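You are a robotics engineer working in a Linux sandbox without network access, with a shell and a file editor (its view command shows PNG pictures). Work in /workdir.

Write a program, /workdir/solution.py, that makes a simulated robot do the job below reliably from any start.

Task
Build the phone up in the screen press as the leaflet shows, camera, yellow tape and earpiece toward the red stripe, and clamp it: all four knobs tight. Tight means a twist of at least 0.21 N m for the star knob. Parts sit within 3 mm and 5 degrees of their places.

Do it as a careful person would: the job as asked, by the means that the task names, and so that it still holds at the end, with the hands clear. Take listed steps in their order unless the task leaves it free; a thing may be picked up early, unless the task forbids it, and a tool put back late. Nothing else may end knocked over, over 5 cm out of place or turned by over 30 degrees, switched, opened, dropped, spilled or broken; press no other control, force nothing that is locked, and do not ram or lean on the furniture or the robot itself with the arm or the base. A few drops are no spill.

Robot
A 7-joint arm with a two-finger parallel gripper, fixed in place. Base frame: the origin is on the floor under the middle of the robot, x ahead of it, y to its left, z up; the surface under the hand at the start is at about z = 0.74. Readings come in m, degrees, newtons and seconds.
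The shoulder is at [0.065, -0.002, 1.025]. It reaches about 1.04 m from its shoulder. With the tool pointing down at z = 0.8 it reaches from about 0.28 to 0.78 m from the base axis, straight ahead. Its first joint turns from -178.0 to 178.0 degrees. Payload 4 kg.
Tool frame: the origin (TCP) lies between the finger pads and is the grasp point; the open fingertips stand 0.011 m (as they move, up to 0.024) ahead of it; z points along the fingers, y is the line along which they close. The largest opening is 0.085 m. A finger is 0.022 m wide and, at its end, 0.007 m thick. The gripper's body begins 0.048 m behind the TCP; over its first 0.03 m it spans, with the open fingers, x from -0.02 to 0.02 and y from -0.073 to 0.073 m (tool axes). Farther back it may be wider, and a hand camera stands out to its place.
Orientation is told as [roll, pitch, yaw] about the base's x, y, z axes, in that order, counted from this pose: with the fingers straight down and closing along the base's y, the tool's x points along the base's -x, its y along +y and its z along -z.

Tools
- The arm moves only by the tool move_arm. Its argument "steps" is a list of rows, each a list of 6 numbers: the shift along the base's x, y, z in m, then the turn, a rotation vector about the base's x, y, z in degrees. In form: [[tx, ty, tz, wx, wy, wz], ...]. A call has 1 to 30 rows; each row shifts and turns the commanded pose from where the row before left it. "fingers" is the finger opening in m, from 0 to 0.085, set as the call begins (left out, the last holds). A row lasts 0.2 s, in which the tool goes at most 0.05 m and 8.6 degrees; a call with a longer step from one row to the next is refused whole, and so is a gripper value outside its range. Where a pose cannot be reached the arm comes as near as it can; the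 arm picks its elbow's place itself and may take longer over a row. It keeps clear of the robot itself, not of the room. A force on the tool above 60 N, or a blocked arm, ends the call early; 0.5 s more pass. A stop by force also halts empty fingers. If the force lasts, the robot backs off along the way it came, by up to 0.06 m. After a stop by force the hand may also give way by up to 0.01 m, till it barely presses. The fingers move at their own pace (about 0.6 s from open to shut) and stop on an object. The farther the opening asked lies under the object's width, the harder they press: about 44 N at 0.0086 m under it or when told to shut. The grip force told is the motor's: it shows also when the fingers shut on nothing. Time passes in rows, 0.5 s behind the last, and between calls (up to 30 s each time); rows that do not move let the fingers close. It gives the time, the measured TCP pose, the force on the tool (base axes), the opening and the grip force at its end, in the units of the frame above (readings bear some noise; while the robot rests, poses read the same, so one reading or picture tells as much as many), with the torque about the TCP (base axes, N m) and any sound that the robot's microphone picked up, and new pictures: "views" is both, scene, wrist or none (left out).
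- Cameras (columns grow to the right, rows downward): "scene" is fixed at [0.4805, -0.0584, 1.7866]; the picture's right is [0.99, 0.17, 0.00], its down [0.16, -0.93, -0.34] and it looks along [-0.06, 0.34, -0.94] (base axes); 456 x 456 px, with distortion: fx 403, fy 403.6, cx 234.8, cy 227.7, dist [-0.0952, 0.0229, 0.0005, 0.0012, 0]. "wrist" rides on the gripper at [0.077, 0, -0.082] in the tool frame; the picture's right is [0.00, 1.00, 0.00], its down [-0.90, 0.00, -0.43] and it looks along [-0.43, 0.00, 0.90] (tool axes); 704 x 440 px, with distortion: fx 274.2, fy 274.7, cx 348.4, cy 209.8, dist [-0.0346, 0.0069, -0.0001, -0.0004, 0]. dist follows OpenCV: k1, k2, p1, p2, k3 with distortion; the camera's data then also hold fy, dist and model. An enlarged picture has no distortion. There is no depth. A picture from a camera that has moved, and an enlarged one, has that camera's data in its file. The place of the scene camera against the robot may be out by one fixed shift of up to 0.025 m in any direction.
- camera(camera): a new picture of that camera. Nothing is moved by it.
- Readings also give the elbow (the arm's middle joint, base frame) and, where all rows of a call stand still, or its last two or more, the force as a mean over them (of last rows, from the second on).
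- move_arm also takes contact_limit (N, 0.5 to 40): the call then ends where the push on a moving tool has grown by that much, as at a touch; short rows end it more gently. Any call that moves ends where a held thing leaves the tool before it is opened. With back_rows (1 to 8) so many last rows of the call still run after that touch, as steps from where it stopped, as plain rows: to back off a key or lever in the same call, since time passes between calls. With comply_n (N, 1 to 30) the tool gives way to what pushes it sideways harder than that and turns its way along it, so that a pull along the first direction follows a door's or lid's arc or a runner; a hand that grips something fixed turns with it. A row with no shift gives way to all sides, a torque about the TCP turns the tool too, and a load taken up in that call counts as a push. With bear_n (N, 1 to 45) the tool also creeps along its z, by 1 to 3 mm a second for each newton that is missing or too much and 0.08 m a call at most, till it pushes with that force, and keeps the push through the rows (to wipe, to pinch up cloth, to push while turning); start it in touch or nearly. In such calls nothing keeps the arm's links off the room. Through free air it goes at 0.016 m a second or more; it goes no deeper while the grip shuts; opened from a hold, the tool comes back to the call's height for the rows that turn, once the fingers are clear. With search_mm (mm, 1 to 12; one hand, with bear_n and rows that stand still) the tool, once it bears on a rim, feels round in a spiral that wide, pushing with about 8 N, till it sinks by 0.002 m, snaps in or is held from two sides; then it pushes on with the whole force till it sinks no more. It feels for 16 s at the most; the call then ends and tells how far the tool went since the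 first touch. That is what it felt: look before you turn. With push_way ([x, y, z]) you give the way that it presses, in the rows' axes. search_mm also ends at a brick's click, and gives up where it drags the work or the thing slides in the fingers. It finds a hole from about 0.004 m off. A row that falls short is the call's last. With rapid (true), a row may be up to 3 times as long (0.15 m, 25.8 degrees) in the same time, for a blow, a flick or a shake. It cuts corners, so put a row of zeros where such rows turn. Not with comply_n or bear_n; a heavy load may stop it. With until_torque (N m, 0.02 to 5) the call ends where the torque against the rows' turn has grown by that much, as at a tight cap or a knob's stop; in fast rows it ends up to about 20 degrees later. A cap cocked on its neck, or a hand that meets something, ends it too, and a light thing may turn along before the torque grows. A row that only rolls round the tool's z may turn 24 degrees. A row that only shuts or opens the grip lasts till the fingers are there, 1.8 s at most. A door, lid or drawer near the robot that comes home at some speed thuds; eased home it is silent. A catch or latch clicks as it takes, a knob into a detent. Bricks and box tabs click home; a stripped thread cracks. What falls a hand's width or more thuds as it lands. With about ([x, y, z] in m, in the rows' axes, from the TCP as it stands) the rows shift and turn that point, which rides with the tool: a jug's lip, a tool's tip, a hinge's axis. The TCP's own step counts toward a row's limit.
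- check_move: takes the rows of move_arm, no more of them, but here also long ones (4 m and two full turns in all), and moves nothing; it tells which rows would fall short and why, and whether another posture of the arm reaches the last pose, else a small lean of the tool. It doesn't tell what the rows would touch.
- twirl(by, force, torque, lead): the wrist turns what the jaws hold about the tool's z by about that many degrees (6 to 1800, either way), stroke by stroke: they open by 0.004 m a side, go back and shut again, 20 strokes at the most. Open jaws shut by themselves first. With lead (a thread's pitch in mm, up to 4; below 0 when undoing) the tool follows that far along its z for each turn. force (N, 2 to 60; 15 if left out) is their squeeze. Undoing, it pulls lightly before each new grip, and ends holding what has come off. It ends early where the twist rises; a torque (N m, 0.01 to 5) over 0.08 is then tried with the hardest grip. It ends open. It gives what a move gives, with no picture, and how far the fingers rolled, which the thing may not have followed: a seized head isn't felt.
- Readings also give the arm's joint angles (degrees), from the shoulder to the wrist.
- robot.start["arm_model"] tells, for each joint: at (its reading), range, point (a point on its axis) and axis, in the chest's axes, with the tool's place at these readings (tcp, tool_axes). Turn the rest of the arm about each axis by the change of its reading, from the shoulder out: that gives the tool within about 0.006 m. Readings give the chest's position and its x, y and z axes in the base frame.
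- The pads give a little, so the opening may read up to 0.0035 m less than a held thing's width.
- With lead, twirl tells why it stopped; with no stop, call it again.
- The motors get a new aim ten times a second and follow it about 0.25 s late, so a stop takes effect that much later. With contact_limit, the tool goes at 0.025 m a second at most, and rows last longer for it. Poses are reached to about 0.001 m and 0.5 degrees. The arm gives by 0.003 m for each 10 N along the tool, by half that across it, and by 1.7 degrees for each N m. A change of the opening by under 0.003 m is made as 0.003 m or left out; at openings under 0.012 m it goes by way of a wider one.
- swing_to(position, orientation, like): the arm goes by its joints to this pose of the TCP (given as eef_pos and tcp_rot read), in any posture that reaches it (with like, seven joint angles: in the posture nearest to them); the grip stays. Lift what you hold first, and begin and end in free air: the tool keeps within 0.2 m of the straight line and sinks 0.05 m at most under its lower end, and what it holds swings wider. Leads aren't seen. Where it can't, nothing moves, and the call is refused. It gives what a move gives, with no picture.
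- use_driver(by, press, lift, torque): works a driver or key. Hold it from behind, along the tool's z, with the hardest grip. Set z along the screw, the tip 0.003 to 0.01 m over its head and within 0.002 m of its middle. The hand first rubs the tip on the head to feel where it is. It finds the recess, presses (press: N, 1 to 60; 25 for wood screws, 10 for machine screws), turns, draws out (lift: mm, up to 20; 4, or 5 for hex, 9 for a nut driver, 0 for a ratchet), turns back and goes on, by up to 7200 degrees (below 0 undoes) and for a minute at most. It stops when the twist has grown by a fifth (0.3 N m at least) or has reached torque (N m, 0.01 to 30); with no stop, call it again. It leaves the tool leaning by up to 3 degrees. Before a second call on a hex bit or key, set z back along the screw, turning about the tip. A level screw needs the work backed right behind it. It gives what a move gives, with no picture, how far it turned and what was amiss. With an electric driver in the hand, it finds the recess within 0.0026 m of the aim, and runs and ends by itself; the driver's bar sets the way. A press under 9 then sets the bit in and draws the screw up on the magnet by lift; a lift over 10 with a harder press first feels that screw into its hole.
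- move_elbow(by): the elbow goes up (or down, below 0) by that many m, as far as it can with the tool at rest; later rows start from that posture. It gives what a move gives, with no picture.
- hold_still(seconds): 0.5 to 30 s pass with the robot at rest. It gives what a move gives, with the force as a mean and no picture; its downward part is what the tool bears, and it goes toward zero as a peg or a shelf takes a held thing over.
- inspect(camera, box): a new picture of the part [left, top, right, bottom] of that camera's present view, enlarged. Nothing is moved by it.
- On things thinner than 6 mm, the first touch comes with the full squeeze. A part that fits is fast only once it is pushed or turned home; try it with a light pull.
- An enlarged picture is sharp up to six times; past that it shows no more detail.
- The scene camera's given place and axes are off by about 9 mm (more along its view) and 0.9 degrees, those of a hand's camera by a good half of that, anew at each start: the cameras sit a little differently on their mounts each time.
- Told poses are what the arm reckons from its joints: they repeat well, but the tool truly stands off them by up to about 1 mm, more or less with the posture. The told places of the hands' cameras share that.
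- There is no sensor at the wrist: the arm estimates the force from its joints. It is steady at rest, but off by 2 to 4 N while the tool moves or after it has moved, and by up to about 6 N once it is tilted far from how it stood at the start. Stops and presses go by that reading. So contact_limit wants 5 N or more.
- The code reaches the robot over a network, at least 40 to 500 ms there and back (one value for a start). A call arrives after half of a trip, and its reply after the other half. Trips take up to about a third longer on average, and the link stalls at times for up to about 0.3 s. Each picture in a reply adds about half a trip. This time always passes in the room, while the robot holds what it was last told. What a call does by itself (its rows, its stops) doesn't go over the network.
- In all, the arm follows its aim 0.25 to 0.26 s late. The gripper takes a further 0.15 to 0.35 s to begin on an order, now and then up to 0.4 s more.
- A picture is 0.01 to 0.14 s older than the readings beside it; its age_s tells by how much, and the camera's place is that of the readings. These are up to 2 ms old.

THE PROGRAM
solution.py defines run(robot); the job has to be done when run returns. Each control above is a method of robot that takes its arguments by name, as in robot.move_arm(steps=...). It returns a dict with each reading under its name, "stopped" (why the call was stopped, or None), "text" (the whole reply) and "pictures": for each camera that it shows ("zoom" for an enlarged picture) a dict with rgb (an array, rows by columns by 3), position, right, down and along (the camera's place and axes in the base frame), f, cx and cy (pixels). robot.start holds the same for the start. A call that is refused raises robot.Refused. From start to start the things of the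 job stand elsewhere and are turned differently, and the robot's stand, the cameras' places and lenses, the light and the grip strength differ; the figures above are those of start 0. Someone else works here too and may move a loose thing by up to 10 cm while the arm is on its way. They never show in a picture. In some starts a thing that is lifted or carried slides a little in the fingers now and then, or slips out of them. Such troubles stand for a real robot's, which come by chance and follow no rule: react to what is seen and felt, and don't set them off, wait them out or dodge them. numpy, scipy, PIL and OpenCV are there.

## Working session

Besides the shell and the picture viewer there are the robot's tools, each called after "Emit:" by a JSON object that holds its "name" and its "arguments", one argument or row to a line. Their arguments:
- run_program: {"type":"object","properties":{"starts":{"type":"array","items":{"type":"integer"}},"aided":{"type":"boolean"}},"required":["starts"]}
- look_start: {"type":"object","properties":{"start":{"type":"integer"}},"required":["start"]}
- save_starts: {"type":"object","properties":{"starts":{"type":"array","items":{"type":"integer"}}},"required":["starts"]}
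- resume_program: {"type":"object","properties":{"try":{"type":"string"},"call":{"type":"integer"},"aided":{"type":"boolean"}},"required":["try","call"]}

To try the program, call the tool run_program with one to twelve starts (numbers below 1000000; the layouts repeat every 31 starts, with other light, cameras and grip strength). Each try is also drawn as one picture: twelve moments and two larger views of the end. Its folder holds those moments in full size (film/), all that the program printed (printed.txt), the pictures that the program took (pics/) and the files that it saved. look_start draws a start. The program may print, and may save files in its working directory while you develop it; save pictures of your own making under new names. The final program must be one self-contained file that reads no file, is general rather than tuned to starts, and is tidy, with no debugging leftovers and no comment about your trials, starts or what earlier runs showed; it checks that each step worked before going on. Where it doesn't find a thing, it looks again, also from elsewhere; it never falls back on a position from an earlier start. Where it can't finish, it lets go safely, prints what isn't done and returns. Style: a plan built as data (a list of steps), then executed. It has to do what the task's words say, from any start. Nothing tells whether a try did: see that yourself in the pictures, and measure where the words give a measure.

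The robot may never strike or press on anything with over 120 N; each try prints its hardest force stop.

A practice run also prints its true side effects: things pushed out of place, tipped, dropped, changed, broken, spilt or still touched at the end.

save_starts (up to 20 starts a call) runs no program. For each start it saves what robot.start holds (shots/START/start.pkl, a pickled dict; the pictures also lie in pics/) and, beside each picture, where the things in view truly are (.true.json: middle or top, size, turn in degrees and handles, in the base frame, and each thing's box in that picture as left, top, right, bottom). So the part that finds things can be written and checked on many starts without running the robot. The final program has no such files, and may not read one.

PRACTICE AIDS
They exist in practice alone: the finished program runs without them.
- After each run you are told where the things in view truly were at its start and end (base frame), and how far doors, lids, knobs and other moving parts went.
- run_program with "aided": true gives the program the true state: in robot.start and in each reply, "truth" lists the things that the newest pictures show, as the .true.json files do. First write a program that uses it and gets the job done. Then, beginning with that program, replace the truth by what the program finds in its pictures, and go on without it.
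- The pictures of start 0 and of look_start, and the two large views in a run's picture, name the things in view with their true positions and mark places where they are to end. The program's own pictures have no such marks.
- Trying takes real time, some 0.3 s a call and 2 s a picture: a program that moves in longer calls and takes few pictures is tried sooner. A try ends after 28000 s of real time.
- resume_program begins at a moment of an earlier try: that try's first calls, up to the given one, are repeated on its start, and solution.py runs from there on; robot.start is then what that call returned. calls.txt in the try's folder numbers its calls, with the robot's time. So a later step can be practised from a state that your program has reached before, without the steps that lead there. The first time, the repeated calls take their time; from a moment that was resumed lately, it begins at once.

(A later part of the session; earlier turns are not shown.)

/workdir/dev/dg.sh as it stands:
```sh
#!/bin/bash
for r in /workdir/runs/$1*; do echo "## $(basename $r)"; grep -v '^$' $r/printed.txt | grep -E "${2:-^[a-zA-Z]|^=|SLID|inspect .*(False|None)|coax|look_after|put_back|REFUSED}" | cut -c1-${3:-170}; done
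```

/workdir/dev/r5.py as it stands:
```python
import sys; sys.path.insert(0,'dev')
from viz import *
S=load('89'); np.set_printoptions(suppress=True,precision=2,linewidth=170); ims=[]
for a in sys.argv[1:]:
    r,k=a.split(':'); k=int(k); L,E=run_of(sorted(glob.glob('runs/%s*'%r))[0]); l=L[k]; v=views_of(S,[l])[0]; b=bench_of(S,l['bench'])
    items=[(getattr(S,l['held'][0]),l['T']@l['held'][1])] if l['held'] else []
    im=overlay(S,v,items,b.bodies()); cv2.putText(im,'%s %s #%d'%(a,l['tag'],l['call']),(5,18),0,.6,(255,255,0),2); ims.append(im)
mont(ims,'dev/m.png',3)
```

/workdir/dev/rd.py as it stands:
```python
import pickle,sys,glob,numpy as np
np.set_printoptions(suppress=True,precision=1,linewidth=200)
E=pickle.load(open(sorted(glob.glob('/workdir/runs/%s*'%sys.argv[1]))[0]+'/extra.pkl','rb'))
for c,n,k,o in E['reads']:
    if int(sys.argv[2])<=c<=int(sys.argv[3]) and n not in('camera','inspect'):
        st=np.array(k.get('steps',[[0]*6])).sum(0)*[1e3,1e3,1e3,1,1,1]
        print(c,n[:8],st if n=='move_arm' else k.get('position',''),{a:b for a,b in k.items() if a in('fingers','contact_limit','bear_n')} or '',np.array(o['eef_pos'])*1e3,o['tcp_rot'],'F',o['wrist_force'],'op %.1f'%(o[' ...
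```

Emit:
{"name": "run_program", "arguments": {
  "starts": [10,11,12,14,15,16]
}}

```text
start 10: the program ran to its end; ended at 3420 s after 1409 calls; force stops 0; side effects: none; picture: runs/038_start10/film.png
truly, at the start (base frame, m): gold phone housing middle [0.156, 0.477, 0.76], turned -35.0 degrees; blue logic board middle [0.052, 0.586, 0.758], turned -35.0 degrees; flat phone battery middle [0.115, 0.676, 0.758], turned -35.0 degrees; new phone screen middle [0.207, 0.551, 0.758], turned -35.0 degrees; orange pressure pad middle [0.259, 0.624, 0.76], turned -35.0 degrees; blue corner stop middle [0.359, 0.159, 0.751], turned 128.0 degrees; blue corner stop middle [0.305, 0.231, 0.751], turned -122.0 degrees; blue corner stop middle [0.438, 0.084, 0.746], turned -101.0 degrees; blue corner stop middle [0.46, 0.192, 0.758], turned -13.0 degrees; clamp bar middle [0.553, 0.26, 0.761], turned -45.0 degrees; clamp bar middle [0.593, 0.221, 0.761], turned -45.0 degrees; yellow spacer middle [0.407, 0.139, 0.753], turned 91.0 degrees; yellow spacer middle [0.677, 0.064, 0.753], turned 57.0 degrees; yellow spacer middle [0.549, -0.001, 0.753], turned -31.0 degrees; yellow spacer middle [0.38, 0.212, 0.745], turned -160.0 degrees; star knob middle [0.695, -0.073, 0.75], turned -65.0 degrees
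truly, at the end (base frame, m): gold phone housing middle [0.403, 0.361, 0.762], turned -45.0 degrees; new phone screen middle [0.402, 0.361, 0.767], turned -45.0 degrees; orange pressure pad middle [0.403, 0.361, 0.774], turned -45.0 degrees; blue corner stop middle [0.466, 0.337, 0.76], turned -45.0 degrees; blue corner stop middle [0.426, 0.297, 0.76], turned -133.0 degrees; blue corner stop middle [0.34, 0.384, 0.76], turned 135.0 degrees; blue corner stop middle [0.38, 0.424, 0.76], turned 45.0 degrees; clamp bar middle [0.426, 0.338, 0.783], turned -45.0 degrees; clamp bar middle [0.381, 0.384, 0.783], turned -45.0 degrees; yellow spacer middle [0.459, 0.371, 0.793], turned -46.0 degrees; yellow spacer middle [0.414, 0.417, 0.793], turned -30.0 degrees; yellow spacer middle [0.393, 0.305, 0.793], turned -159.0 degrees; star knob middle [0.347, 0.35, 0.808], turned -174.0 degrees; star knob middle [0.414, 0.416, 0.808], turned -73.0 degrees; star knob middle [0.459, 0.371, 0.808], turned 130.0 degrees; star knob middle [0.392, 0.305, 0.808], turned 143.0 degrees

start 11: the program ran to its end; ended at 4335 s after 1866 calls; force stops 0; side effects: none; picture: runs/038_start11/film.png
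truly, at the start (base frame, m): gold phone housing middle [0.245, 0.451, 0.76], turned -48.0 degrees; blue logic board middle [0.169, 0.58, 0.758], turned -48.0 degrees; flat phone battery middle [0.251, 0.654, 0.758], turned -48.0 degrees; new phone screen middle [0.312, 0.511, 0.758], turned -48.0 degrees; orange pressure pad middle [0.379, 0.571, 0.76], turned -48.0 degrees; blue corner stop middle [0.888, 0.038, 0.751], turned 170.0 degrees; blue corner stop middle [0.456, 0.24, 0.751], turned -13.0 degrees; blue corner stop middle [0.588, 0.14, 0.754], turned 171.0 degrees; blue corner stop middle [0.709, -0.09, 0.749], turned -67.0 degrees; clamp bar middle [0.659, 0.225, 0.761], turned -45.0 degrees; clamp bar middle [0.699, 0.185, 0.761], turned -45.0 degrees; yellow spacer middle [0.621, 0.378, 0.745], turned 3.0 degrees; yellow spacer middle [0.826, 0.126, 0.753], turned -29.0 degrees; yellow spacer middle [0.602, 0.239, 0.747], turned 170.0 degrees; yellow spacer middle [0.748, 0.16, 0.753], turned 146.0 degrees; star knob middle [0.656, 0.092, 0.758], turned 102.0 degrees
truly, at the end (base frame, m): gold phone housing middle [0.51, 0.326, 0.762], turned -45.0 degrees; orange pressure pad middle [0.51, 0.325, 0.774], turned -45.0 degrees; blue corner stop middle [0.446, 0.348, 0.76], turned 135.0 degrees; blue corner stop middle [0.533, 0.262, 0.761], turned -136.0 degrees; blue corner stop middle [0.573, 0.302, 0.761], turned -45.0 degrees; blue corner stop middle [0.486, 0.388, 0.761], turned 46.0 degrees; clamp bar middle [0.487, 0.348, 0.783], turned -45.0 degrees; clamp bar middle [0.533, 0.303, 0.783], turned 134.0 degrees; yellow spacer middle [0.569, 0.38, 0.745], turned -69.0 degrees; yellow spacer middle [0.453, 0.315, 0.793], turned 97.0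 degrees; yellow spacer middle [0.519, 0.381, 0.793], turned 61.0 degrees; yellow spacer middle [0.499, 0.27, 0.793], turned 102.0 degrees; star knob middle [0.656, 0.092, 0.758], turned 102.0 degrees; star knob middle [0.605, -0.02, 0.754], turned 136.0 degrees; star knob middle [0.798, -0.071, 0.75], turned 7.0 degrees; star knob middle [0.888, 0.2, 0.75], turned 144.0 degrees

start 12: the program ran to its end; ended at 1358 s after 649 calls; force stops 0; side effects: none; picture: runs/038_start12/film.png
truly, at the start (base frame, m): gold phone housing middle [0.125, 0.431, 0.76], turned -42.0 degrees; blue logic board middle [0.036, 0.551, 0.758], turned -42.0 degrees; flat phone battery middle [0.109, 0.633, 0.758], turned -42.0 degrees; new phone screen middle [0.185, 0.498, 0.758], turned -42.0 degrees; orange pressure pad middle [0.245, 0.565, 0.76], turned -42.0 degrees; blue corner stop middle [0.264, 0.226, 0.751], turned 26.0 degrees; blue corner stop middle [0.664, 0.015, 0.751], turned -44.0 degrees; blue corner stop middle [0.482, 0.129, 0.759], turned -136.0 degrees; blue corner stop middle [0.329, 0.111, 0.748], turned 46.0 degrees; clamp bar middle [0.482, 0.26, 0.761], turned -45.0 degrees; clamp bar middle [0.522, 0.221, 0.761], turned -45.0 degrees; yellow spacer middle [0.641, 0.08, 0.753], turned -149.0 degrees; yellow spacer middle [0.596, 0.325, 0.745], turned 88.0 degrees; yellow spacer middle [0.705, 0.069, 0.745], turned 59.0 degrees; yellow spacer middle [0.518, 0.119, 0.753], turned 52.0 degrees; star knob middle [0.598, 0.044, 0.758], turned -166.0 degrees
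truly, at the end (base frame, m): gold phone housing middle [0.334, 0.361, 0.762], turned -45.0 degrees; blue logic board middle [0.327, 0.369, 0.762], turned -45.0 degrees; flat phone battery middle [0.109, 0.633, 0.758], turned -42.0 degrees; new phone screen middle [0.185, 0.498, 0.758], turned -42.0 degrees; orange pressure pad middle [0.245, 0.565, 0.76], turned -42.0 degrees; blue corner stop middle [0.269, 0.384, 0.76], turned 137.0 degrees; blue corner stop middle [0.396, 0.337, 0.761], turned -45.0 degrees; blue corner stop middle [0.31, 0.424, 0.76], turned 50.0 degrees; blue corner stop middle [0.356, 0.297, 0.76], turned -136.0 degrees; clamp bar middle [0.482, 0.26, 0.761], turned -45.0 degrees; clamp bar middle [0.522, 0.221, 0.761], turned -45.0 degrees; yellow spacer middle [0.641, 0.08, 0.753], turned -149.0 degrees; yellow spacer middle [0.705, 0.069, 0.745], turned 59.0 degrees; star knob middle [0.305, 0.186, 0.75], turned -124.0 degrees; star knob middle [0.424, 0.446, 0.75], turned -137.0 degrees; star knob middle [0.723, 0.263, 0.75], turned -155.0 degrees

start 14: the program ran to its end; ended at 1459 s after 882 calls; force stops 0; side effects: none; picture: runs/038_start14/film.png
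truly, at the start (base frame, m): gold phone housing middle [0.152, 0.502, 0.76], turned -43.0 degrees; blue logic board middle [0.065, 0.625, 0.758], turned -43.0 degrees; flat phone battery middle [0.141, 0.705, 0.758], turned -43.0 degrees; new phone screen middle [0.214, 0.568, 0.758], turned -43.0 degrees; orange pressure pad middle [0.275, 0.633, 0.76], turned -43.0 degrees; blue corner stop middle [0.334, 0.258, 0.751], turned 178.0 degrees; blue corner stop middle [0.765, 0.152, 0.751], turned -99.0 degrees; blue corner stop middle [0.508, 0.347, 0.746], turned 145.0 degrees; blue corner stop middle [0.697, 0.382, 0.748], turned 132.0 degrees; clamp bar middle [0.583, 0.34, 0.761], turned -47.0 degrees; clamp bar middle [0.621, 0.299, 0.761], turned -47.0 degrees; yellow spacer middle [0.518, 0.466, 0.745], turned -63.0 degrees; yellow spacer middle [0.319, 0.376, 0.745], turned -62.0 degrees; yellow spacer middle [0.303, 0.309, 0.745], turned 122.0 degrees; yellow spacer middle [0.607, -0.006, 0.745], turned 75.0 degrees; star knob middle [0.443, 0.51, 0.75], turned -139.0 degrees
truly, at the end (base frame, m): gold phone housing middle [0.403, 0.431, 0.762], turned -45.0 degrees; blue logic board middle [0.299, 0.5, 0.747], turned -42.0 degrees; new phone screen middle [0.214, 0.568, 0.758], turned -43.0 degrees; orange pressure pad middle [0.275, 0.634, 0.76], turned -43.0 degrees; blue corner stop middle [0.34, 0.454, 0.76], turned 132.0 degrees; blue corner stop middle [0.466, 0.408, 0.76], turned -45.0 degrees; blue corner stop middle [0.427, 0.368, 0.76], turned -135.0 degrees; blue corner stop middle [0.38, 0.494, 0.76], turned 45.0 degrees; clamp bar middle [0.583, 0.34, 0.761], turned -47.0 degrees; clamp bar middle [0.621, 0.299, 0.761], turned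 -47.0 degrees; yellow spacer middle [0.518, 0.466, 0.745], turned -63.0 degrees; yellow spacer middle [0.319, 0.376, 0.745], turned -62.0 degrees; yellow spacer middle [0.303, 0.309, 0.745], turned 122.0 degrees; yellow spacer middle [0.607, -0.006, 0.745], turned 75.0 degrees; star knob middle [0.443, 0.51, 0.75], turned -139.0 degrees; star knob middle [0.597, 0.162, 0.758], turned -3.0 degrees

start 15: the program ran to its end; ended at 1534 s after 868 calls; force stops 0; side effects: none; picture: runs/038_start15/film.png
truly, at the start (base frame, m): gold phone housing middle [0.273, 0.439, 0.76], turned -41.0 degrees; blue logic board middle [0.181, 0.558, 0.758], turned -41.0 degrees; flat phone battery middle [0.253, 0.641, 0.758], turned -41.0 degrees; new phone screen middle [0.332, 0.507, 0.758], turned -41.0 degrees; orange pressure pad middle [0.39, 0.575, 0.76], turned -41.0 degrees; blue corner stop middle [0.291, 0.294, 0.751], turned -170.0 degrees; blue corner stop middle [0.459, 0.215, 0.754], turned 120.0 degrees; blue corner stop middle [0.479, 0.188, 0.746], turned 171.0 degrees; blue corner stop middle [0.696, -0.027, 0.751], turned -71.0 degrees; clamp bar middle [0.624, 0.26, 0.761], turned -45.0 degrees; clamp bar middle [0.663, 0.22, 0.761], turned -45.0 degrees; yellow spacer middle [0.617, 0.352, 0.745], turned -107.0 degrees; yellow spacer middle [0.718, -0.07, 0.745], turned -162.0 degrees; yellow spacer middle [0.382, 0.304, 0.745], turned -95.0 degrees; yellow spacer middle [0.507, 0.201, 0.749], turned 46.0 degrees; star knob middle [0.842, 0.227, 0.75], turned -57.0 degrees
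truly, at the end (base frame, m): gold phone housing middle [0.474, 0.36, 0.762], turned -45.0 degrees; blue logic board middle [0.374, 0.436, 0.753], turned 147.0 degrees; new phone screen middle [0.331, 0.507, 0.758], turned -41.0 degrees; orange pressure pad middle [0.39, 0.575, 0.76], turned -41.0 degrees; blue corner stop middle [0.497, 0.298, 0.76], turned -135.0 degrees; blue corner stop middle [0.537, 0.337, 0.76], turned -45.0 degrees; blue corner stop middle [0.451, 0.424, 0.76], turned 45.0 degrees; blue corner stop middle [0.411, 0.384, 0.76], turned 134.0 degrees; clamp bar middle [0.624, 0.26, 0.761], turned -45.0 degrees; clamp bar middle [0.663, 0.22, 0.761], turned -45.0 degrees; yellow spacer middle [0.617, 0.352, 0.745], turned -107.0 degrees; yellow spacer middle [0.718, -0.07, 0.745], turned -162.0 degrees; yellow spacer middle [0.382, 0.304, 0.745], turned -95.0 degrees; yellow spacer middle [0.507, 0.201, 0.749], turned 46.0 degrees; star knob middle [0.842, 0.227, 0.75], turned -57.0 degrees; star knob middle [0.73, 0.217, 0.758], turned 138.0 degrees

start 16: the program ran to its end; ended at 1146 s after 673 calls; force stops 0; side effects: none; picture: runs/038_start16/film.png
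truly, at the start (base frame, m): gold phone housing middle [0.221, 0.391, 0.76], turned -39.0 degrees; blue logic board middle [0.125, 0.506, 0.758], turned -39.0 degrees; flat phone battery middle [0.194, 0.592, 0.758], turned -39.0 degrees; new phone screen middle [0.277, 0.461, 0.758], turned -39.0 degrees; orange pressure pad middle [0.334, 0.531, 0.76], turned -39.0 degrees; blue corner stop middle [0.714, -0.054, 0.751], turned 22.0 degrees; blue corner stop middle [0.616, 0.331, 0.751], turned 161.0 degrees; blue corner stop middle [0.696, 0.279, 0.746], turned -172.0 degrees; blue corner stop middle [0.497, 0.192, 0.748], turned -167.0 degrees; clamp bar middle [0.588, 0.225, 0.761], turned -45.0 degrees; clamp bar middle [0.628, 0.185, 0.761], turned -45.0 degrees; yellow spacer middle [0.773, 0.263, 0.745], turned -97.0 degrees; yellow spacer middle [0.626, 0.039, 0.753], turned -11.0 degrees; yellow spacer middle [0.445, 0.2, 0.745], turned 101.0 degrees; yellow spacer middle [0.783, 0.097, 0.753], turned 110.0 degrees; star knob middle [0.316, 0.237, 0.75], turned -82.0 degrees
truly, at the end (base frame, m): gold phone housing middle [0.438, 0.325, 0.762], turned -45.0 degrees; blue logic board middle [0.467, 0.297, 0.762], turned -45.0 degrees; flat phone battery middle [0.41, 0.352, 0.768], turned -42.0 degrees; new phone screen middle [0.277, 0.461, 0.758], turned -39.0 degrees; orange pressure pad middle [0.334, 0.531, 0.76], turned -39.0 degrees; blue corner stop middle [0.502, 0.302, 0.76], turned -43.0 degrees; blue corner stop middle [0.375, 0.348, 0.76], turned 135.0 degrees; blue corner stop middle [0.415, 0.389, 0.76], turned 45.0 degrees; blue corner stop middle [0.462, 0.262, 0.76], turned -134.0 degrees; clamp bar middle [0.588, 0.225, 0.761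], turned -45.0 degrees; clamp bar middle [0.628, 0.185, 0.761], turned -45.0 degrees; yellow spacer middle [0.773, 0.263, 0.745], turned -97.0 degrees; yellow spacer middle [0.626, 0.039, 0.753], turned -11.0 degrees; yellow spacer middle [0.445, 0.2, 0.745], turned 101.0 degrees; yellow spacer middle [0.783, 0.097, 0.753], turned 110.0 degrees; star knob middle [0.316, 0.237, 0.75], turned -82.0 degrees
```

```bash
cd /workdir; dev/dg.sh 038 '^[a-zA-Z]|SLID|inspect .*(False|None)|coax|look_after|put_back|dislodge' 150 | uniq -c | cut -c5-
```

```text
  1 ## 038_start10
  1 done: survey
  1 STRESS drop STOP #150 u 0.87 [ 60.5 -49.4  27. ] yaw 91.6 tilt 0.1
  1  look_after #160 p39 
  1 corner stops: stress; trying again
  1 STRESS drop STOP #323 u 0.93 [ 64.8 -33.5  28.1] yaw 89.9 tilt 2.7
  1 done: corner stops
  1 STRESS drop HOUSING #358 u 0.05 [-251.3  -88.9   27.4] yaw 9.5 tilt 0.2
  1  look_after #363 p89 
  1 housing: stress; trying again
  1 done: housing
  1 done: logic board
  1 STRESS drop BATTERY #487 u 0.53 [-241.5    8.2   29.8] yaw 4.8 tilt 0.2
  1  look_after #492 p124 
  1 battery: stress; trying again
  1 STRESS off BATTERY #525 [1.99 1.21 0.  ]
  1 done: battery
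  1 done: screen
  1  regard #608 p159 SLID 0.87 [ 0.13 -0.13 -1.25  0.26  0.49  0.  ]
  1 STRESS off PAD #619 [1.45 2.99 0.  ]
  1 done: pressure pad
  1 STRESS drop BAR #705 u 0.46 [111.9  18.8  45. ] yaw -0.2 tilt 0.2
  1  look_after #710 p186 
  1 clamp bars: stress; trying again
  1 STRESS drop BAR #734 u 0.55 [35.5 14.9 56.4] yaw 4.3 tilt 9.3
  1  look_after #739 p191 
  1 clamp bars: stress; trying again
  1 clamp bars: the hand has no room at the part; trying again
  1 done: clamp bars
  1 STRESS drop SPACER #893 u 0.57 [155.6 -33.8  46.8] yaw -62.2 tilt 0.1
  1  look_after #903 p234 
  1 spacers: stress; trying again
  1 STRESS drop SPACER #977 u 0.44 [ 64.1 -88.6  35.3] yaw -32.1 tilt 0.2
  1  look_after #987 p254 
  1 spacers: stress; trying again
  1 done: spacers
  1  regard #1116 p288 SLID 0.73 [ 0.48  0.11 -0.57  0.03 -2.73  0.56]
  1  regard #1156 p301 SLID 0.75 [ 0.41  0.16 -0.48 -0.17 -2.19 -0.05]
  1  regard #1208 p316 SLID 0.78 [ 0.71  0.08 -0.86  0.02 -3.25 -0.7 ]
  1 done: star knobs
  1 done: clamp
  1 t 3420.1 real 1490.1416540145874 cpu 174.353437035
  1 ## 038_start11
  1 done: survey
  1 STRESS drop STOP #66 u 0.83 [-50.5  12.2  26.5] yaw -99.6 tilt 0.2
  1  look_after #76 p19 
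  1 corner stops: stress; trying again
  1  regard #101 p25 SLID 0.65 [-0.72  0.35  1.27 -0.91 -0.57  1.73]
  1  regard #249 p63 SLID 0.89 [-0.01  0.04  2.01  0.04 -3.8  -0.57]
  1 done: corner stops
  1 done: housing
  1  regard #438 p114 SLID 0.63 [ 0.45 -0.05  3.61  0.12  1.11 -0.41]
  1 STRESS off BOARD #452 [-2.83 -0.76  0.  ]
  1  inspect #468 p126 False
  1  coax #475 p126 
  1  inspect #488 p132 False
  1  coax #495 p132 
  1 done: logic board
  1 STRESS drop BATTERY #527 u 1.32 [-36.8  -0.1  33.2] yaw -0.2 tilt 0.0
  1  look_after #532 p141 
  1 battery: stress; trying again
  1  look_after #556 p146 
  1 battery: the part is not in the fingers; trying again
  1  look_after #573 p150 
  1 battery: the part slipped out of the fingers; trying again
  1  look_after #597 p155 
  1 battery: the part is not in the fingers; trying again
  1  look_after #617 p160 
  1 battery: the part slipped out of the fingers; trying again
  1  look_after #641 p165 
  1 battery: the part is not in the fingers; trying again
  1 battery: the hand has no room at the part; trying again
  1 STRESS drop BATTERY #675 u 1.12 [-62.7  -0.3  32.7] yaw 0.2 tilt 0.3
  1  look_after #680 p174 
  1 battery: stress; trying again
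  1 done: battery
  1 STRESS off SCREEN #762 [ 3.06 -1.2  -0.  ]
  1  inspect #779 p206 False
  1  coax #786 p206 
  1 done: screen
  1 STRESS drop PAD #817 u 0.30 [-219.2   58.3   29. ] yaw -56.1 tilt 0.2
  1  look_after #822 p215 
  1 pressure pad: stress; trying again
  1 STRESS drop PAD #847 u 1.45 [-11.5  -0.4  33.3] yaw 179.9 tilt 0.1
  1  inspect #865 p226 False
  1  coax #872 p226 
  1  inspect #889 p234 False
  1  coax #896 p234 
  1  inspect #909 p240 False
  1  coax #916 p240 
  1  inspect #929 p246 False
  1  coax #936 p246 
  1  inspect #949 p252 False
  1 pressure pad: the part does not sit in its seat; trying again
  1 pressure pad: the hand has no room at the part; trying again
  1  regard #1077 p296 SLID 0.71 [-0.17 -0.34 -1.55  0.11  1.51  0.21]
  1 done: pressure pad
  1 STRESS drop BAR #1182 u 0.44 [144.4  18.9  44.7] yaw 0.9 tilt 0.2
  1  look_after #1187 p325 
  1 clamp bars: stress; trying again
  1  look_after #1203 p328 
  1  dislodge #1203 p328 
  1 clamp bars: the fingers met something on their way to the part; trying again
  1 STRESS drop BAR #1243 u 0.75 [55.4  3.4 57.3] yaw 179.8 tilt 0.1
  1  look_after #1248 p337 
  1 clamp bars: stress; trying again
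  1 done: clamp bars
  1 STRESS drop SPACER #1327 u 0.52 [ 3.8 80.8 40.2] yaw 162.8 tilt 0.1
  1  look_after #1337 p357 
  1 spacers: stress; trying again
  1 spacers: the hand has no room at the part; trying again
  1  regard #1369 p366 SLID 0.73 [-0.56 -0.25  0.27 -0.    6.26  0.  ]
  1 STRESS drop SPACER #1468 u 0.96 [43.8 48.6 64.1] yaw -95.5 tilt 0.1
  1  inspect #1490 p403 None
  1  look_after #1493 p404 
  1 spacers: the part does not sit in its seat; trying again
 32 spacers: the hand has no room at the part; trying again
  1 stopped: too many tries
  1 not done: spacers, star knobs, clamp
  1 t 4335.0 real 3243.281839609146 cpu 1700.197058496
  1 ## 038_start12
  1 done: survey
  1  regard #119 p35 SLID 0.72 [-0.74  0.04  0.36 -0.45 -8.58 -0.68]
  1  regard #199 p51 SLID 0.84 [ 0.14 -0.07 -0.23 -0.06 -3.84  0.15]
  1 STRESS drop STOP #286 u 0.82 [ 83.  -62.7  26.1] yaw 59.0 tilt 9.8
  1  look_after #296 p75 
  1 corner stops: stress; trying again
  1 corner stops: the fingers met something on their way to the part; trying again
  1 done: corner stops
  1 STRESS off HOUSING #433 [-0.98  2.94  0.  ]
  1 done: housing
  1 STRESS drop BOARD #468 u 1.30 [-3.7 -0.2 33.1] yaw 0.2 tilt 0.2
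  1  look_after #473 p118 
  1 logic board: stress; trying again
  1  look_after #489 p121 
  1  dislodge #489 p121 
  1  look_after #505 p124 
  1  dislodge #505 p124 
  1  look_after #521 p127 
  1  dislodge #521 p127 
  1  look_after #540 p131 
  1  dislodge #540 p131 
  1 logic board: the hand has no room at the part; trying again
 10 logic board: no place to look from; trying again
  1 stopped: too many tries
  1 not done: logic board, battery, screen, pressure pad, clamp bars, spacers, star knobs, clamp
  1 t 1357.5 real 656.2937350273132 cpu 116.145087957
  1 ## 038_start14
  1 done: survey
  1 STRESS drop STOP #62 u 0.56 [17.9 22.6 58.2] yaw -45.6 tilt 21.3
  1  look_after #72 p18 
  1 corner stops: stress; trying again
  1  regard #90 p23 SLID 0.73 [  0.2   -0.84  -4.87   0.23 -10.78  -1.3 ]
  1  regard #97 p24 SLID 0.67 [-0.01 -0.15  0.63  0.02  2.29 -0.26]
  1 STRESS drop STOP #333 u 0.08 [498.8 -78.3  20.7] yaw -143.8 tilt 34.0
  1  look_after #343 p84 
  1 corner stops: stress; trying again
  1  regard #416 p100 SLID 0.90 [-0.3  -0.19  1.27  0.1   6.39  0.48]
  1 done: corner stops
  1  look_after #453 p109 
  1 housing: the part slipped out of the fingers; trying again
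  1 STRESS drop HOUSING #476 u 0.47 [-131.4    6.5   34.2] yaw 1.5 tilt 3.7
  1  look_after #481 p114 
  1 housing: stress; trying again
  1 done: housing
  1 STRESS drop BOARD #553 u 0.83 [-122.1  -16.3   32.4] yaw 0.7 tilt 0.3
  1  look_after #558 p134 
  1 logic board: stress; trying again
  1  look_after #579 p138 
  1 logic board: the part is not in the fingers; trying again
  1  look_after #600 p142 
  1 logic board: the part is not in the fingers; trying again
  1  look_after #621 p146 
  1 logic board: the part is not in the fingers; trying again
  1  look_after #642 p150 
  1 logic board: the part is not in the fingers; trying again
  1  look_after #663 p154 
  1 logic board: the part is not in the fingers; trying again
  1  look_after #684 p158 
  1 logic board: the part is not in the fingers; trying again
  1  look_after #705 p162 
  1 logic board: the part is not in the fingers; trying again
  1  look_after #726 p166 
  1 logic board: the part is not in the fingers; trying again
  1  look_after #747 p170 
  1 logic board: the part is not in the fingers; trying again
  1  look_after #768 p174 
  1 logic board: the part is not in the fingers; trying again
  1  look_after #789 p178 
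  1 logic board: the part is not in the fingers; trying again
  1  look_after #810 p182 
  1 logic board: the part is not in the fingers; trying again
  1  regard #830 p187 SLID 0.53 [-1.11  0.33  0.74  0.71 -5.27 -2.09]
  1 STRESS drop BOARD #834 u 0.54 [-95.9  -7.9  24.1] yaw 8.5 tilt 2.2
  1  look_after #839 p187 
  1 logic board: stress; trying again
  1  look_after #860 p191 
  1 logic board: the part is not in the fingers; trying again
  1  look_after #881 p195 
  1 logic board: the part is not in the fingers; trying again
  1 stopped: too many tries
  1 not done: logic board, battery, screen, pressure pad, clamp bars, spacers, star knobs, clamp
  1 t 1459.0 real 703.7298951148987 cpu 120.811620737
  1 ## 038_start15
  1 done: survey
  1  regard #69 p25 SLID 0.78 [-0.11 -0.01  0.15  0.22  2.85  0.5 ]
  1  regard #114 p32 SLID 0.71 [-0.11  0.17 -0.21  0.02 -2.34  0.05]
  1  regard #256 p68 SLID 0.93 [-0.62  0.01  3.22  0.02  1.15 -0.1 ]
  1  regard #459 p112 SLID 1.00 [ 0.09  0.02  0.06  0.   -2.11  0.11]
  1 done: corner stops
  1 done: housing
  1 STRESS drop BOARD #545 u 0.83 [-115.2  -12.2   32.1] yaw 0.7 tilt 0.0
  1  look_after #550 p136 
  1 logic board: stress; trying again
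  1  look_after #677 p177 
  1 logic board: the part is not in the fingers; trying again
  1  look_after #698 p181 
  1 logic board: the part is not in the fingers; trying again
  1  look_after #724 p186 
  1 logic board: the part slipped out of the fingers; trying again
  1 stopped: the part is nowhere in sight
  1 not done: logic board, battery, screen, pressure pad, clamp bars, spacers, star knobs, clamp
  1 t 1534.0 real 807.0951085090637 cpu 189.250650945
  1 ## 038_start16
  1 done: survey
  1  regard #176 p48 SLID 0.80 [ 0.34  0.12  1.69 -0.02  1.49 -0.28]
  1 done: corner stops
  1 STRESS drop HOUSING #348 u 0.81 [-129.4  -20.2   31.5] yaw 0.9 tilt 0.1
  1  look_after #353 p89 
  1 housing: stress; trying again
  1 STRESS off HOUSING #386 [-1.28  2.44  0.  ]
  1 done: housing
  1 STRESS off BOARD #438 [1.2  1.65 0.  ]
  1  inspect #454 p121 False
  1  coax #461 p121 
  1 done: logic board
  1 STRESS drop BATTERY #492 u 0.77 [-142.9    3.7   31.7] yaw 1.7 tilt 0.1
  1  look_after #497 p130 
  1 battery: stress; trying again
  1 STRESS drop BATTERY #527 u 1.22 [-48.9   0.1  33. ] yaw 0.2 tilt 0.1
  1  look_after #532 p136 
  1 battery: stress; trying again
  1  look_after #557 p141 
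  1 battery: the part is not in the fingers; trying again
  1  look_after #578 p145 
  1 battery: the part is not in the fingers; trying again
  1 battery: the fingers met something on their way to the part; trying again
  1 stopped: the part is nowhere in sight
  1 not done: battery, screen, pressure pad, clamp bars, spacers, star knobs, clamp
  1 t 1145.8 real 579.0544180870056 cpu 93.07204154
```

```bash
cd /workdir; grep -v '^$' runs/038_start14/printed.txt | sed -n '/STRESS drop BOARD #553/,$p' | cut -c1-200 | head -60; python3 dev/r5.py 038_start14:135 038_start14:136 038_start14:137 038_start14:138 038_start14:141 038_start14:142
```

```text
STRESS drop BOARD #553 u 0.83 [-122.1  -16.3   32.4] yaw 0.7 tilt 0.3
 let_go #555 [-122.3  -16.2   32.5] yaw 0.3 tilt 0.2 F [-1.4  0.4  0.2]
 look_after #558 p134 
logic board: stress; trying again
 examine_flat #567 p137 BOARD True [302.3 505.3 744.4] yaw -35.7 tilt 12.8 0.16
 choose #567 p137 w44+12 13>0 seat
 let_go #576 [-124.1  -14.4  -13.4] yaw 8.4 tilt 12.8 F [-0.6  2.   3.6]
 look_after #579 p138 
logic board: the part is not in the fingers; trying again
 examine_flat #588 p141 BOARD True [302.1 506.2 744.5] yaw -34.6 tilt 13.7 0.84
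 choose #588 p141 w44+12 14>0 seat
 let_go #597 [-125.   -12.8  -13.2] yaw 9.4 tilt 13.7 F [-1.5 -0.3  3.2]
 look_after #600 p142 
logic board: the part is not in the fingers; trying again
 examine_flat #609 p145 BOARD True [301.9 505.9 744.2] yaw -34.0 tilt 12.4 0.79
 choose #609 p145 w44+12 12>0 seat
 let_go #618 [-124.2  -14.3  -13.5] yaw 9.6 tilt 12.4 F [-1.5  1.1  3.5]
 look_after #621 p146 
logic board: the part is not in the fingers; trying again
 examine_flat #630 p149 BOARD True [302.  505.9 744.8] yaw -34.2 tilt 13.5 0.79
 choose #630 p149 w44+12 13>0 seat
 let_go #639 [-124.9  -13.5  -12.9] yaw 9.9 tilt 13.5 F [-1.6  1.4  2.7]
 look_after #642 p150 
logic board: the part is not in the fingers; trying again
 examine_flat #651 p153 BOARD True [301.9 505.9 744.4] yaw -33.8 tilt 13.0 0.78
 choose #651 p153 w44+12 13>0 seat
 let_go #660 [-124.9  -13.7  -13.4] yaw 10.0 tilt 13.0 F [-1.4  0.2  2. ]
 look_after #663 p154 
logic board: the part is not in the fingers; trying again
 examine_flat #672 p157 BOARD True [301.6 506.7 744.3] yaw -33.1 tilt 12.3 0.78
 choose #672 p157 w44+12 12>0 seat
 let_go #681 [-125.5  -13.6  -13.4] yaw 11.2 tilt 12.3 F [-0.2  1.3  3.8]
 look_after #684 p158 
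logic board: the part is not in the fingers; trying again
 examine_flat #693 p161 BOARD True [301.7 506.4 744.2] yaw -33.1 tilt 12.8 0.77
 choose #693 p161 w44+12 13>0 seat
 let_go #702 [-125.8  -13.1  -13.6] yaw 11.0 tilt 12.8 F [-3.1  2.   2.8]
 look_after #705 p162 
logic board: the part is not in the fingers; trying again
 examine_flat #714 p165 BOARD True [301.2 507.  744.1] yaw -32.4 tilt 11.8 0.77
 choose #714 p165 w44+12 12>0 seat
 let_go #723 [-125.6  -14.2  -13.7] yaw 11.9 tilt 11.8 F [-1.3  1.1  3.2]
 look_after #726 p166 
logic board: the part is not in the fingers; trying again
 examine_flat #735 p169 BOARD True [300.  506.9 743.7] yaw -31.4 tilt 10.0 0.82
 choose #735 p169 w44+12 10>0 seat
 let_go #744 [-126.9  -15.9  -14.1] yaw 12.7 tilt 10.0 F [-2.3  1.5  2.1]
 look_after #747 p170 
logic board: the part is not in the fingers; trying again
 examine_flat #756 p173 BOARD True [299.5 506.4 743.5] yaw -31.3 tilt 10.4 0.33
 choose #756 p173 w44+12 10>0 seat
 let_go #765 [-127.2  -14.2  -14.3] yaw 12.6 tilt 10.4 F [-2.9  1.3  4.5]
 look_after #768 p174 
logic board: the part is not in the fingers; trying again
 examine_flat #777 p177 BOARD True [299.9 506.6 743.2] yaw -31.1 tilt 9.1 0.77
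 choose #777 p177 w44+12 9>0 seat
 let_go #786 [-126.6  -15.7  -14.5] yaw 12.6 tilt 9.1 F [-1.5  1.3  4.2]
 look_after #789 p178 
logic board: the part is not in the fingers; trying again
 examine_flat #798 p181 BOARD True [299.9 506.6 743.4] yaw -30.7 tilt 10.4 0.31
```

View /workdir/dev/m.png

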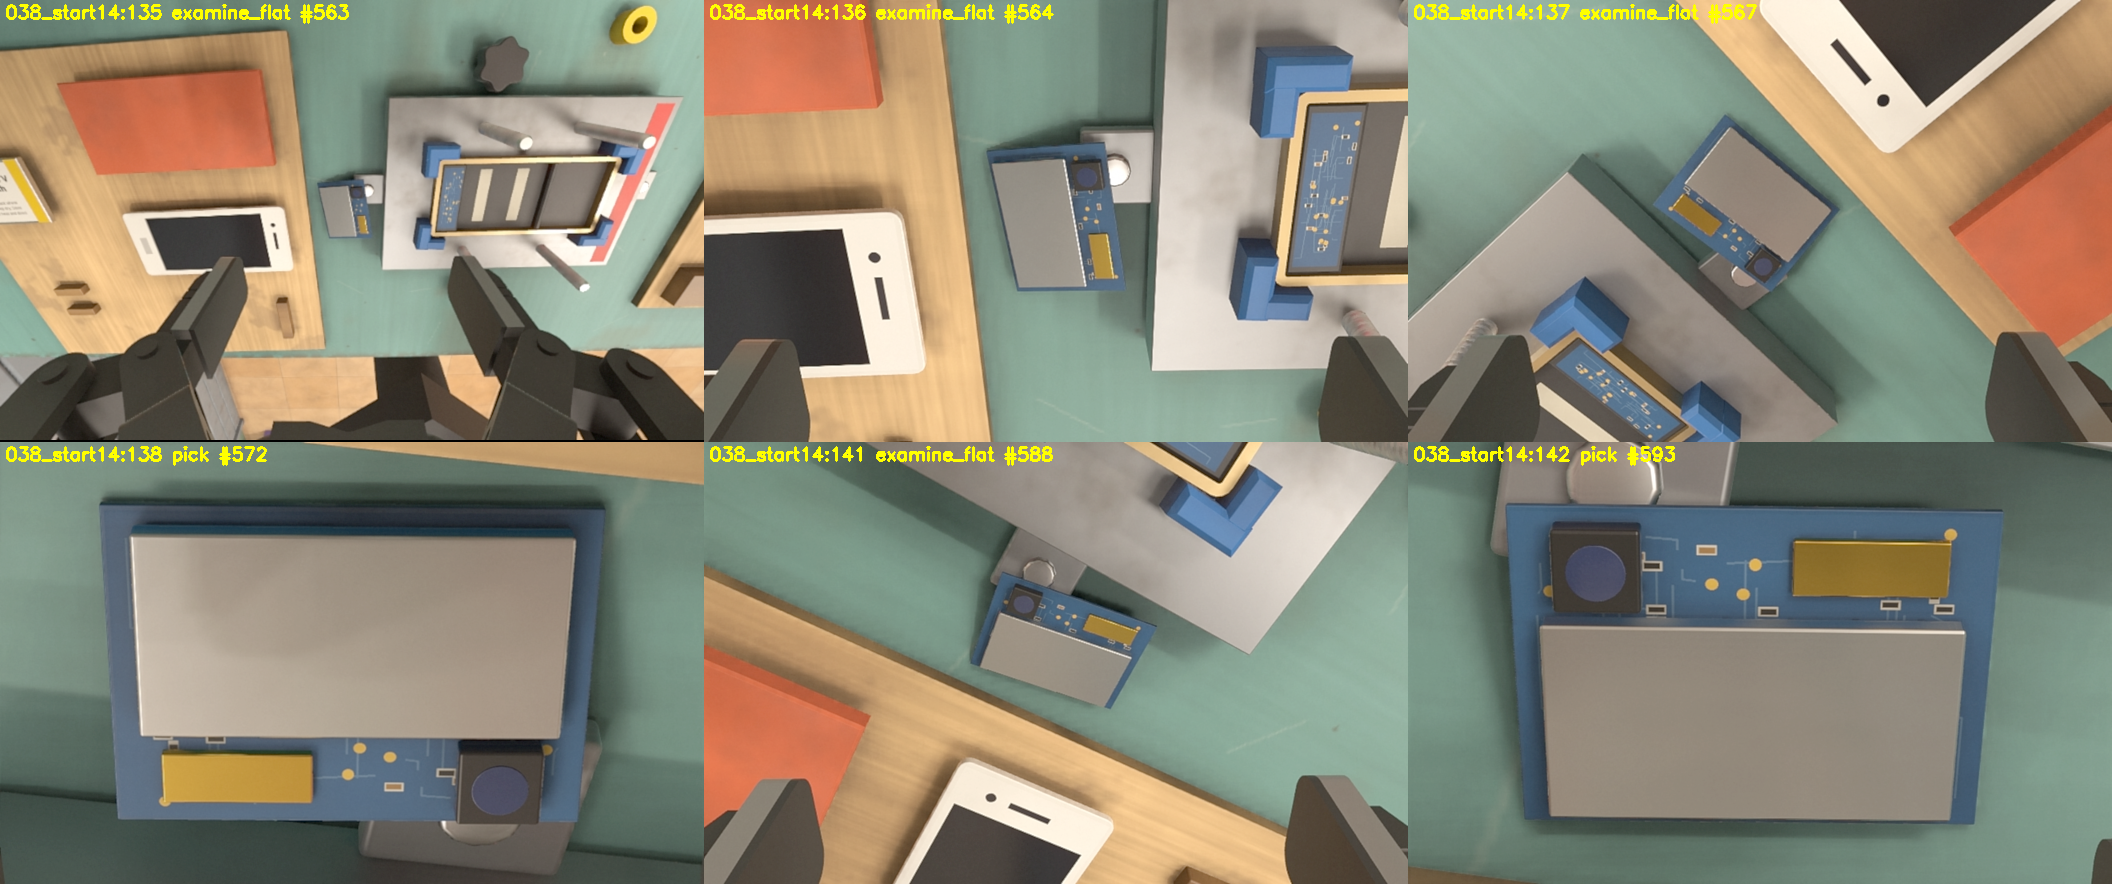

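```bash
cd /workdir; python3 dev/rd.py 038_start14 572 579;python3 dev/rd.py 038_start14 593 600; python3 dev/rd.py 038_start14 825 834; grep -v '^$' runs/038_start15/printed.txt | sed -n '/STRESS drop BOARD #545/,$p' | cut -c1-200 | head -60
```

```text
573 move_arm [  4.3  -3.3 -24.4   0.   -0.    0.1] {'contact_limit': 10} [292.7 513.  776.8] [0.0, -12.8, -35.5] F [-0.2, 0.4, -0.4] op 56.1 [73 53  1 76 14 56 64] 
574 move_arm [ 1.8 -1.3 -9.8 -0.   0.   0. ] {'contact_limit': 8} [294.2 511.6 766.8] [0.0, -12.8, -35.5] F [0.6, 1.2, 0.0] op 56.1 [72 54  1 76 14 54 64] 
575 move_arm [0. 0. 0. 0. 0. 0.] {'fingers': 0.034999999999999996} [293.9 512.7 769. ] [0.1, -12.8, -35.5] F [-0.7, 2.1, 3.5] op 35.2 [73 54  1 76 14 54 64] 
576 move_arm [0. 0. 0. 0. 0. 0.]  [293.9 512.7 769. ] [0.1, -12.9, -35.5] F [-0.6, 2.0, 3.6] op 35.2 [73 54  1 76 14 54 64] 
577 move_arm [0. 0. 0. 0. 0. 0.] {'fingers': 0.049999999999999996} [294.4 511.3 766.5] [0.1, -12.9, -35.5] F [-0.1, 1.6, 1.0] op 49.9 [73 54  1 77 14 54 64] 
578 move_arm [0. 0. 0. 0. 0. 0.]  [294.5 511.3 766.6] [0.1, -12.9, -35.5] F [-0.1, 1.5, 1.1] op 49.9 [73 54  1 77 14 54 64] 
579 move_arm [ 0.  0. 50.  0.  0.  0.]  [293.9 511.4 817.2] [0.1, -12.8, -35.5] F [-0.1, -0.2, -0.3] op 49.9 [72 50  0 75 14 60 65] 
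594 move_arm [  5.1  -2.8 -24.3   0.   -0.   -0.1] {'contact_limit': 10} [292.8 514.2 776.9] [0.4, 13.8, 145.4] F [-1.4, 0.0, 0.0] op 56.1 [  74   54    3   75   13   56 -115] 
595 move_arm [ 1.9 -1.4 -9.7  0.   0.   0. ] {'contact_limit': 8} [294.2 513.8 767.1] [0.3, 13.8, 145.4] F [-1.9, -1.8, 0.3] op 56.1 [  74   54    3   75   13   55 -115] 
596 move_arm [0. 0. 0. 0. 0. 0.] {'fingers': 0.034999999999999996} [294.3 514.5 768.6] [0.3, 13.8, 145.5] F [-1.6, -0.4, 3.4] op 35.2 [  74   54    3   75   13   55 -115] 
597 move_arm [0. 0. 0. 0. 0. 0.]  [294.3 514.5 768.6] [0.3, 13.8, 145.5] F [-1.5, -0.3, 3.2] op 35.2 [  74   54    3   75   13   55 -115] 
598 move_arm [0. 0. 0. 0. 0. 0.] {'fingers': 0.049999999999999996} [294.3 513.2 766.5] [0.3, 13.8, 145.5] F [-0.9, -0.5, 0.0] op 49.9 [  74   54    3   76   13   55 -115] 
599 move_arm [0. 0. 0. 0. 0. 0.]  [294.3 513.2 766.6] [0.3, 13.8, 145.5] F [-1.0, -0.6, 0.1] op 49.9 [  74   54    3   76   13   55 -115] 
600 move_arm [ 0.  0. 50.  0.  0.  0.]  [294.8 513.5 816.9] [0.2, 13.8, 145.4] F [-1.6, 1.1, 0.4] op 49.9 [  73   50    1   74   14   61 -114] 
825 move_arm [  3.8  -1.1 -24.6  -0.   -0.    0. ] {'contact_limit': 10} [301.3 505.2 773.6] [0.5, 9.5, 152.2] F [-2.3, 1.2, 1.4] op 62.5 [  70   52    1   80   11   51 -104] 
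826 move_arm [ 1.5 -0.8 -9.9 -0.   0.   0. ] {'contact_limit': 8} [302.2 505.2 764.4] [0.5, 9.5, 152.2] F [-2.1, 0.1, -0.1] op 62.5 [  70   52    2   80   11   50 -104] 
827 move_arm [0. 0. 0. 0. 0. 0.] {'fingers': 0.041} [302.4 505.5 764.9] [0.7, 9.7, 152.2] F [-1.5, 0.2, 1.6] op 47.5 [  70   53    2   79   11   50 -104] 
828 move_arm [0. 0. 0. 0. 0. 0.]  [302.3 505.5 764.9] [0.6, 9.6, 152.2] F [-1.2, 0.2, 1.8] op 47.5 [  70   53    2   79   11   50 -104] 
829 hold_sti   [302.3 505.5 764.9] [0.6, 9.6, 152.2] F [-1.3, 0.2, 1.7] op 47.5 [  70   53    2   79   11   50 -104] 
831 move_arm [ 0.  0. 12.  0.  0.  0.] {'contact_limit': 20} [302.  505.1 776.1] [0.5, 9.7, 152.2] F [-1.1, 0.3, -2.7] op 47.5 [  70   52    2   79   11   52 -104] 
832 move_arm [ 0.  0. 18.  0.  0.  0.]  [302.4 505.1 793.9] [0.5, 9.7, 152.2] F [-2.5, 0.1, -2.8] op 47.5 [  70   50    2   79   10   54 -104] 
833 swing_to [0.3318249517276266, 0.4887668479005476, 0.834004094410014]  [331.7 488.6 834.1] [0.2, 7.3, 142.4] F [-1.1, 0.8, -0.5] op 47.5 [  66   46    2   77    6   58 -105] 
834 swing_to [0.3318249517276266, 0.4887668479005476, 0.804004094410014]  [331.7 488.9 804. ] [0.2, 7.3, 142.5] F [-0.6, 1.8, 1.3] op 47.5 [  65   49    1   78    8   55 -107] 
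STRESS drop BOARD #545 u 0.83 [-115.2  -12.2   32.1] yaw 0.7 tilt 0.0
 let_go #547 [-115.6  -12.    31.8] yaw 0.7 tilt 0.1 F [ 0.  -0.3  0.9]
 look_after #550 p136 
logic board: stress; trying again
 examine_flat #565 p141 BOARD False [388.9 383.  757.3] yaw -50.5 tilt 0.0 0.00
 examine_flat #599 p153 BOARD False [796.4   7.3 757.3] yaw -174.5 tilt 0.0 0.04
 examine_flat #637 p166 BOARD False [527.7 809.5 757.3] yaw 130.0 tilt 0.0 0.06
 examine_flat #665 p176 BOARD True [384.  440.  749.3] yaw -41.6 tilt 0.0 0.86
 choose #665 p176 w44+12 0>0 seat
 let_go #674 [-119.    -7.3  -10. ] yaw 3.3 tilt 0.1 F [0.4 1.1 3.4]
 look_after #677 p177 
logic board: the part is not in the fingers; trying again
 examine_flat #686 p180 BOARD True [383.8 439.6 749.3] yaw -41.4 tilt 0.0 0.76
 choose #686 p180 w44+12 0>0 seat
 let_go #695 [-119.7   -7.9  -10. ] yaw 3.7 tilt 0.3 F [-2.1  1.4  3.9]
 look_after #698 p181 
logic board: the part is not in the fingers; trying again
 examine_flat #707 p184 BOARD True [383.1 439.2 749.3] yaw -41.2 tilt 0.0 0.78
 choose #707 p184 w50+12 0>0 seat
 regard #718 p186 0.76 [-0.03  0.06 -0.   -0.   -0.    0.15]
 pick #720 p186 op 50.4 grip 26
   #721 swing_to {} -> the held thing left the tool; the commanded pose is now the measured one [412.9 421.2 821.9] F [0.3, -0.9, -0.1] M [0.1, 0.15, -0.03] op 36.0  
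 let_go #721 [-91.9  -1.   43. ] yaw 1.8 tilt 0.7 F [ 0.3 -0.9 -0.1]
 look_after #724 p186 
logic board: the part slipped out of the fingers; trying again
 examine_flat #739 p191 BOARD False [408.3 425.9 759.3] yaw -43.3 tilt 0.0 0.13
 examine_flat #752 p196 BOARD False [457.1 447.8 757.3] yaw -118.0 tilt 0.0 0.00
 examine_flat #765 p201 BOARD False [445.6 450.8 757.3] yaw -69.5 tilt 0.0 0.00
 examine_flat #799 p213 BOARD False [463.9 448.5 757.3] yaw -118.0 tilt 0.0 0.00
 examine_flat #833 p225 BOARD False [354.4 418.6 757.3] yaw 71.5 tilt 0.0 0.12
 examine_flat #867 p237 BOARD False [463.9 448.5 757.3] yaw -118.0 tilt 0.0 0.12
stopped: the part is nowhere in sight
not done: logic board, battery, screen, pressure pad, clamp bars, spacers, star knobs, clamp
t 1534.0 real 807.0951085090637 cpu 189.250650945
```

```bash
cd /workdir; grep -v '^$' runs/038_start14/printed.txt | grep -B8 'STRESS drop BOARD #553' | cut -c1-200; grep -c REFUSED runs/038_start14/printed.txt; grep -v '^$' runs/038_start14/printed.txt | sed '/STRESS drop BOARD #553/q' | grep -c REFUSED; sed -n 540,556p runs/038_start14/calls.txt; python3 dev/rd.py 038_start14 545 553
```

```text
 sight #530 p128 0.96 [-0.5   0.5   0.02] [-0. -0. -0.]
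 measure #531 p129 0.93 high 0.5 [ 0.26 -0.18  0.35] [-0.2  0.1  0.4]
 inspect #531 p129 True
done: housing
 examine_flat #538 p132 BOARD True [ 64.9 623.8 755.8] yaw -42.2 tilt 0.0 0.91
 choose #538 p132 w37+12 0>0 seat
 regard #549 p134 0.77 [-0.43 -0.87  0.    0.   -0.   -0.97]
 pick #551 p134 op 36.7 grip 36
STRESS drop BOARD #553 u 0.83 [-122.1  -16.3   32.4] yaw 0.7 tilt 0.3
1
1
540 881.9 s swing_to
541 883.1 s hold_still
542 883.2 s inspect
543 885.0 s move_arm
544 886.8 s move_arm
545 888.7 s move_arm
546 889.4 s move_arm
547 890.6 s hold_still
548 890.7 s inspect
549 892.3 s move_arm
550 893.5 s move_arm
551 894.5 s swing_to
552 896.5 s swing_to
553 898.1 s move_arm
554 899.3 s move_arm
555 900.6 s move_arm
556 901.4 s move_arm
545 move_arm [  0.   0. -10.   0.   0.   0.] {'contact_limit': 8} [ 64.6 625.  772.8] [-0.1, -0.2, -132.2] F [-0.3, 0.9, 2.4] op 49.3 [ 89  58   0  63   0  59 -41] 
546 move_arm [0. 0. 0. 0. 0. 0.] {'fingers': 0.0278} [ 64.6 625.1 772.9] [-0.1, -0.2, -132.2] F [-0.3, 1.0, 2.5] op 36.7 [ 89  58   0  63   0  59 -41] 
547 move_arm [0. 0. 0. 0. 0. 0.]  [ 64.6 625.1 772.9] [-0.1, -0.2, -132.2] F [-0.3, 1.0, 2.4] op 36.7 [ 89  58   0  63   0  59 -41] 
548 hold_sti   [ 64.6 625.1 772.9] [-0.1, -0.2, -132.2] F [-0.3, 1.0, 2.3] op 36.7 [ 89  58   0  63   0  59 -41] 
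550 move_arm [ 0.  0. 12.  0.  0.  0.] {'contact_limit': 20} [ 64.9 624.7 785.1] [-0.1, -0.2, -132.2] F [-1.9, 1.4, -0.3] op 36.7 [ 89  57   0  63   0  60 -41] 
551 move_arm [ 0.  0. 18.  0.  0.  0.]  [ 64.6 625.  802.9] [-0.1, -0.2, -132.2] F [-3.0, -1.0, -0.1] op 36.7 [ 89  56   0  62   0  62 -41] 
552 swing_to [0.0646, 0.625, 0.8329]  [ 64.9 625.3 833.3] [-0.1, -0.2, -132.2] F [-2.0, 0.9, 0.5] op 36.7 [ 89  54   0  61   0  66 -41] 
553 swing_to [0.30455802802811377, 0.5034269526200663, 0.8070381034185683]  [304.6 503.5 807.3] [-0.1, -0.4, -134.2] F [-1.2, 0.4, -0.1] op 36.7 [ 63  48  -1  80   1  53 -19] 
```

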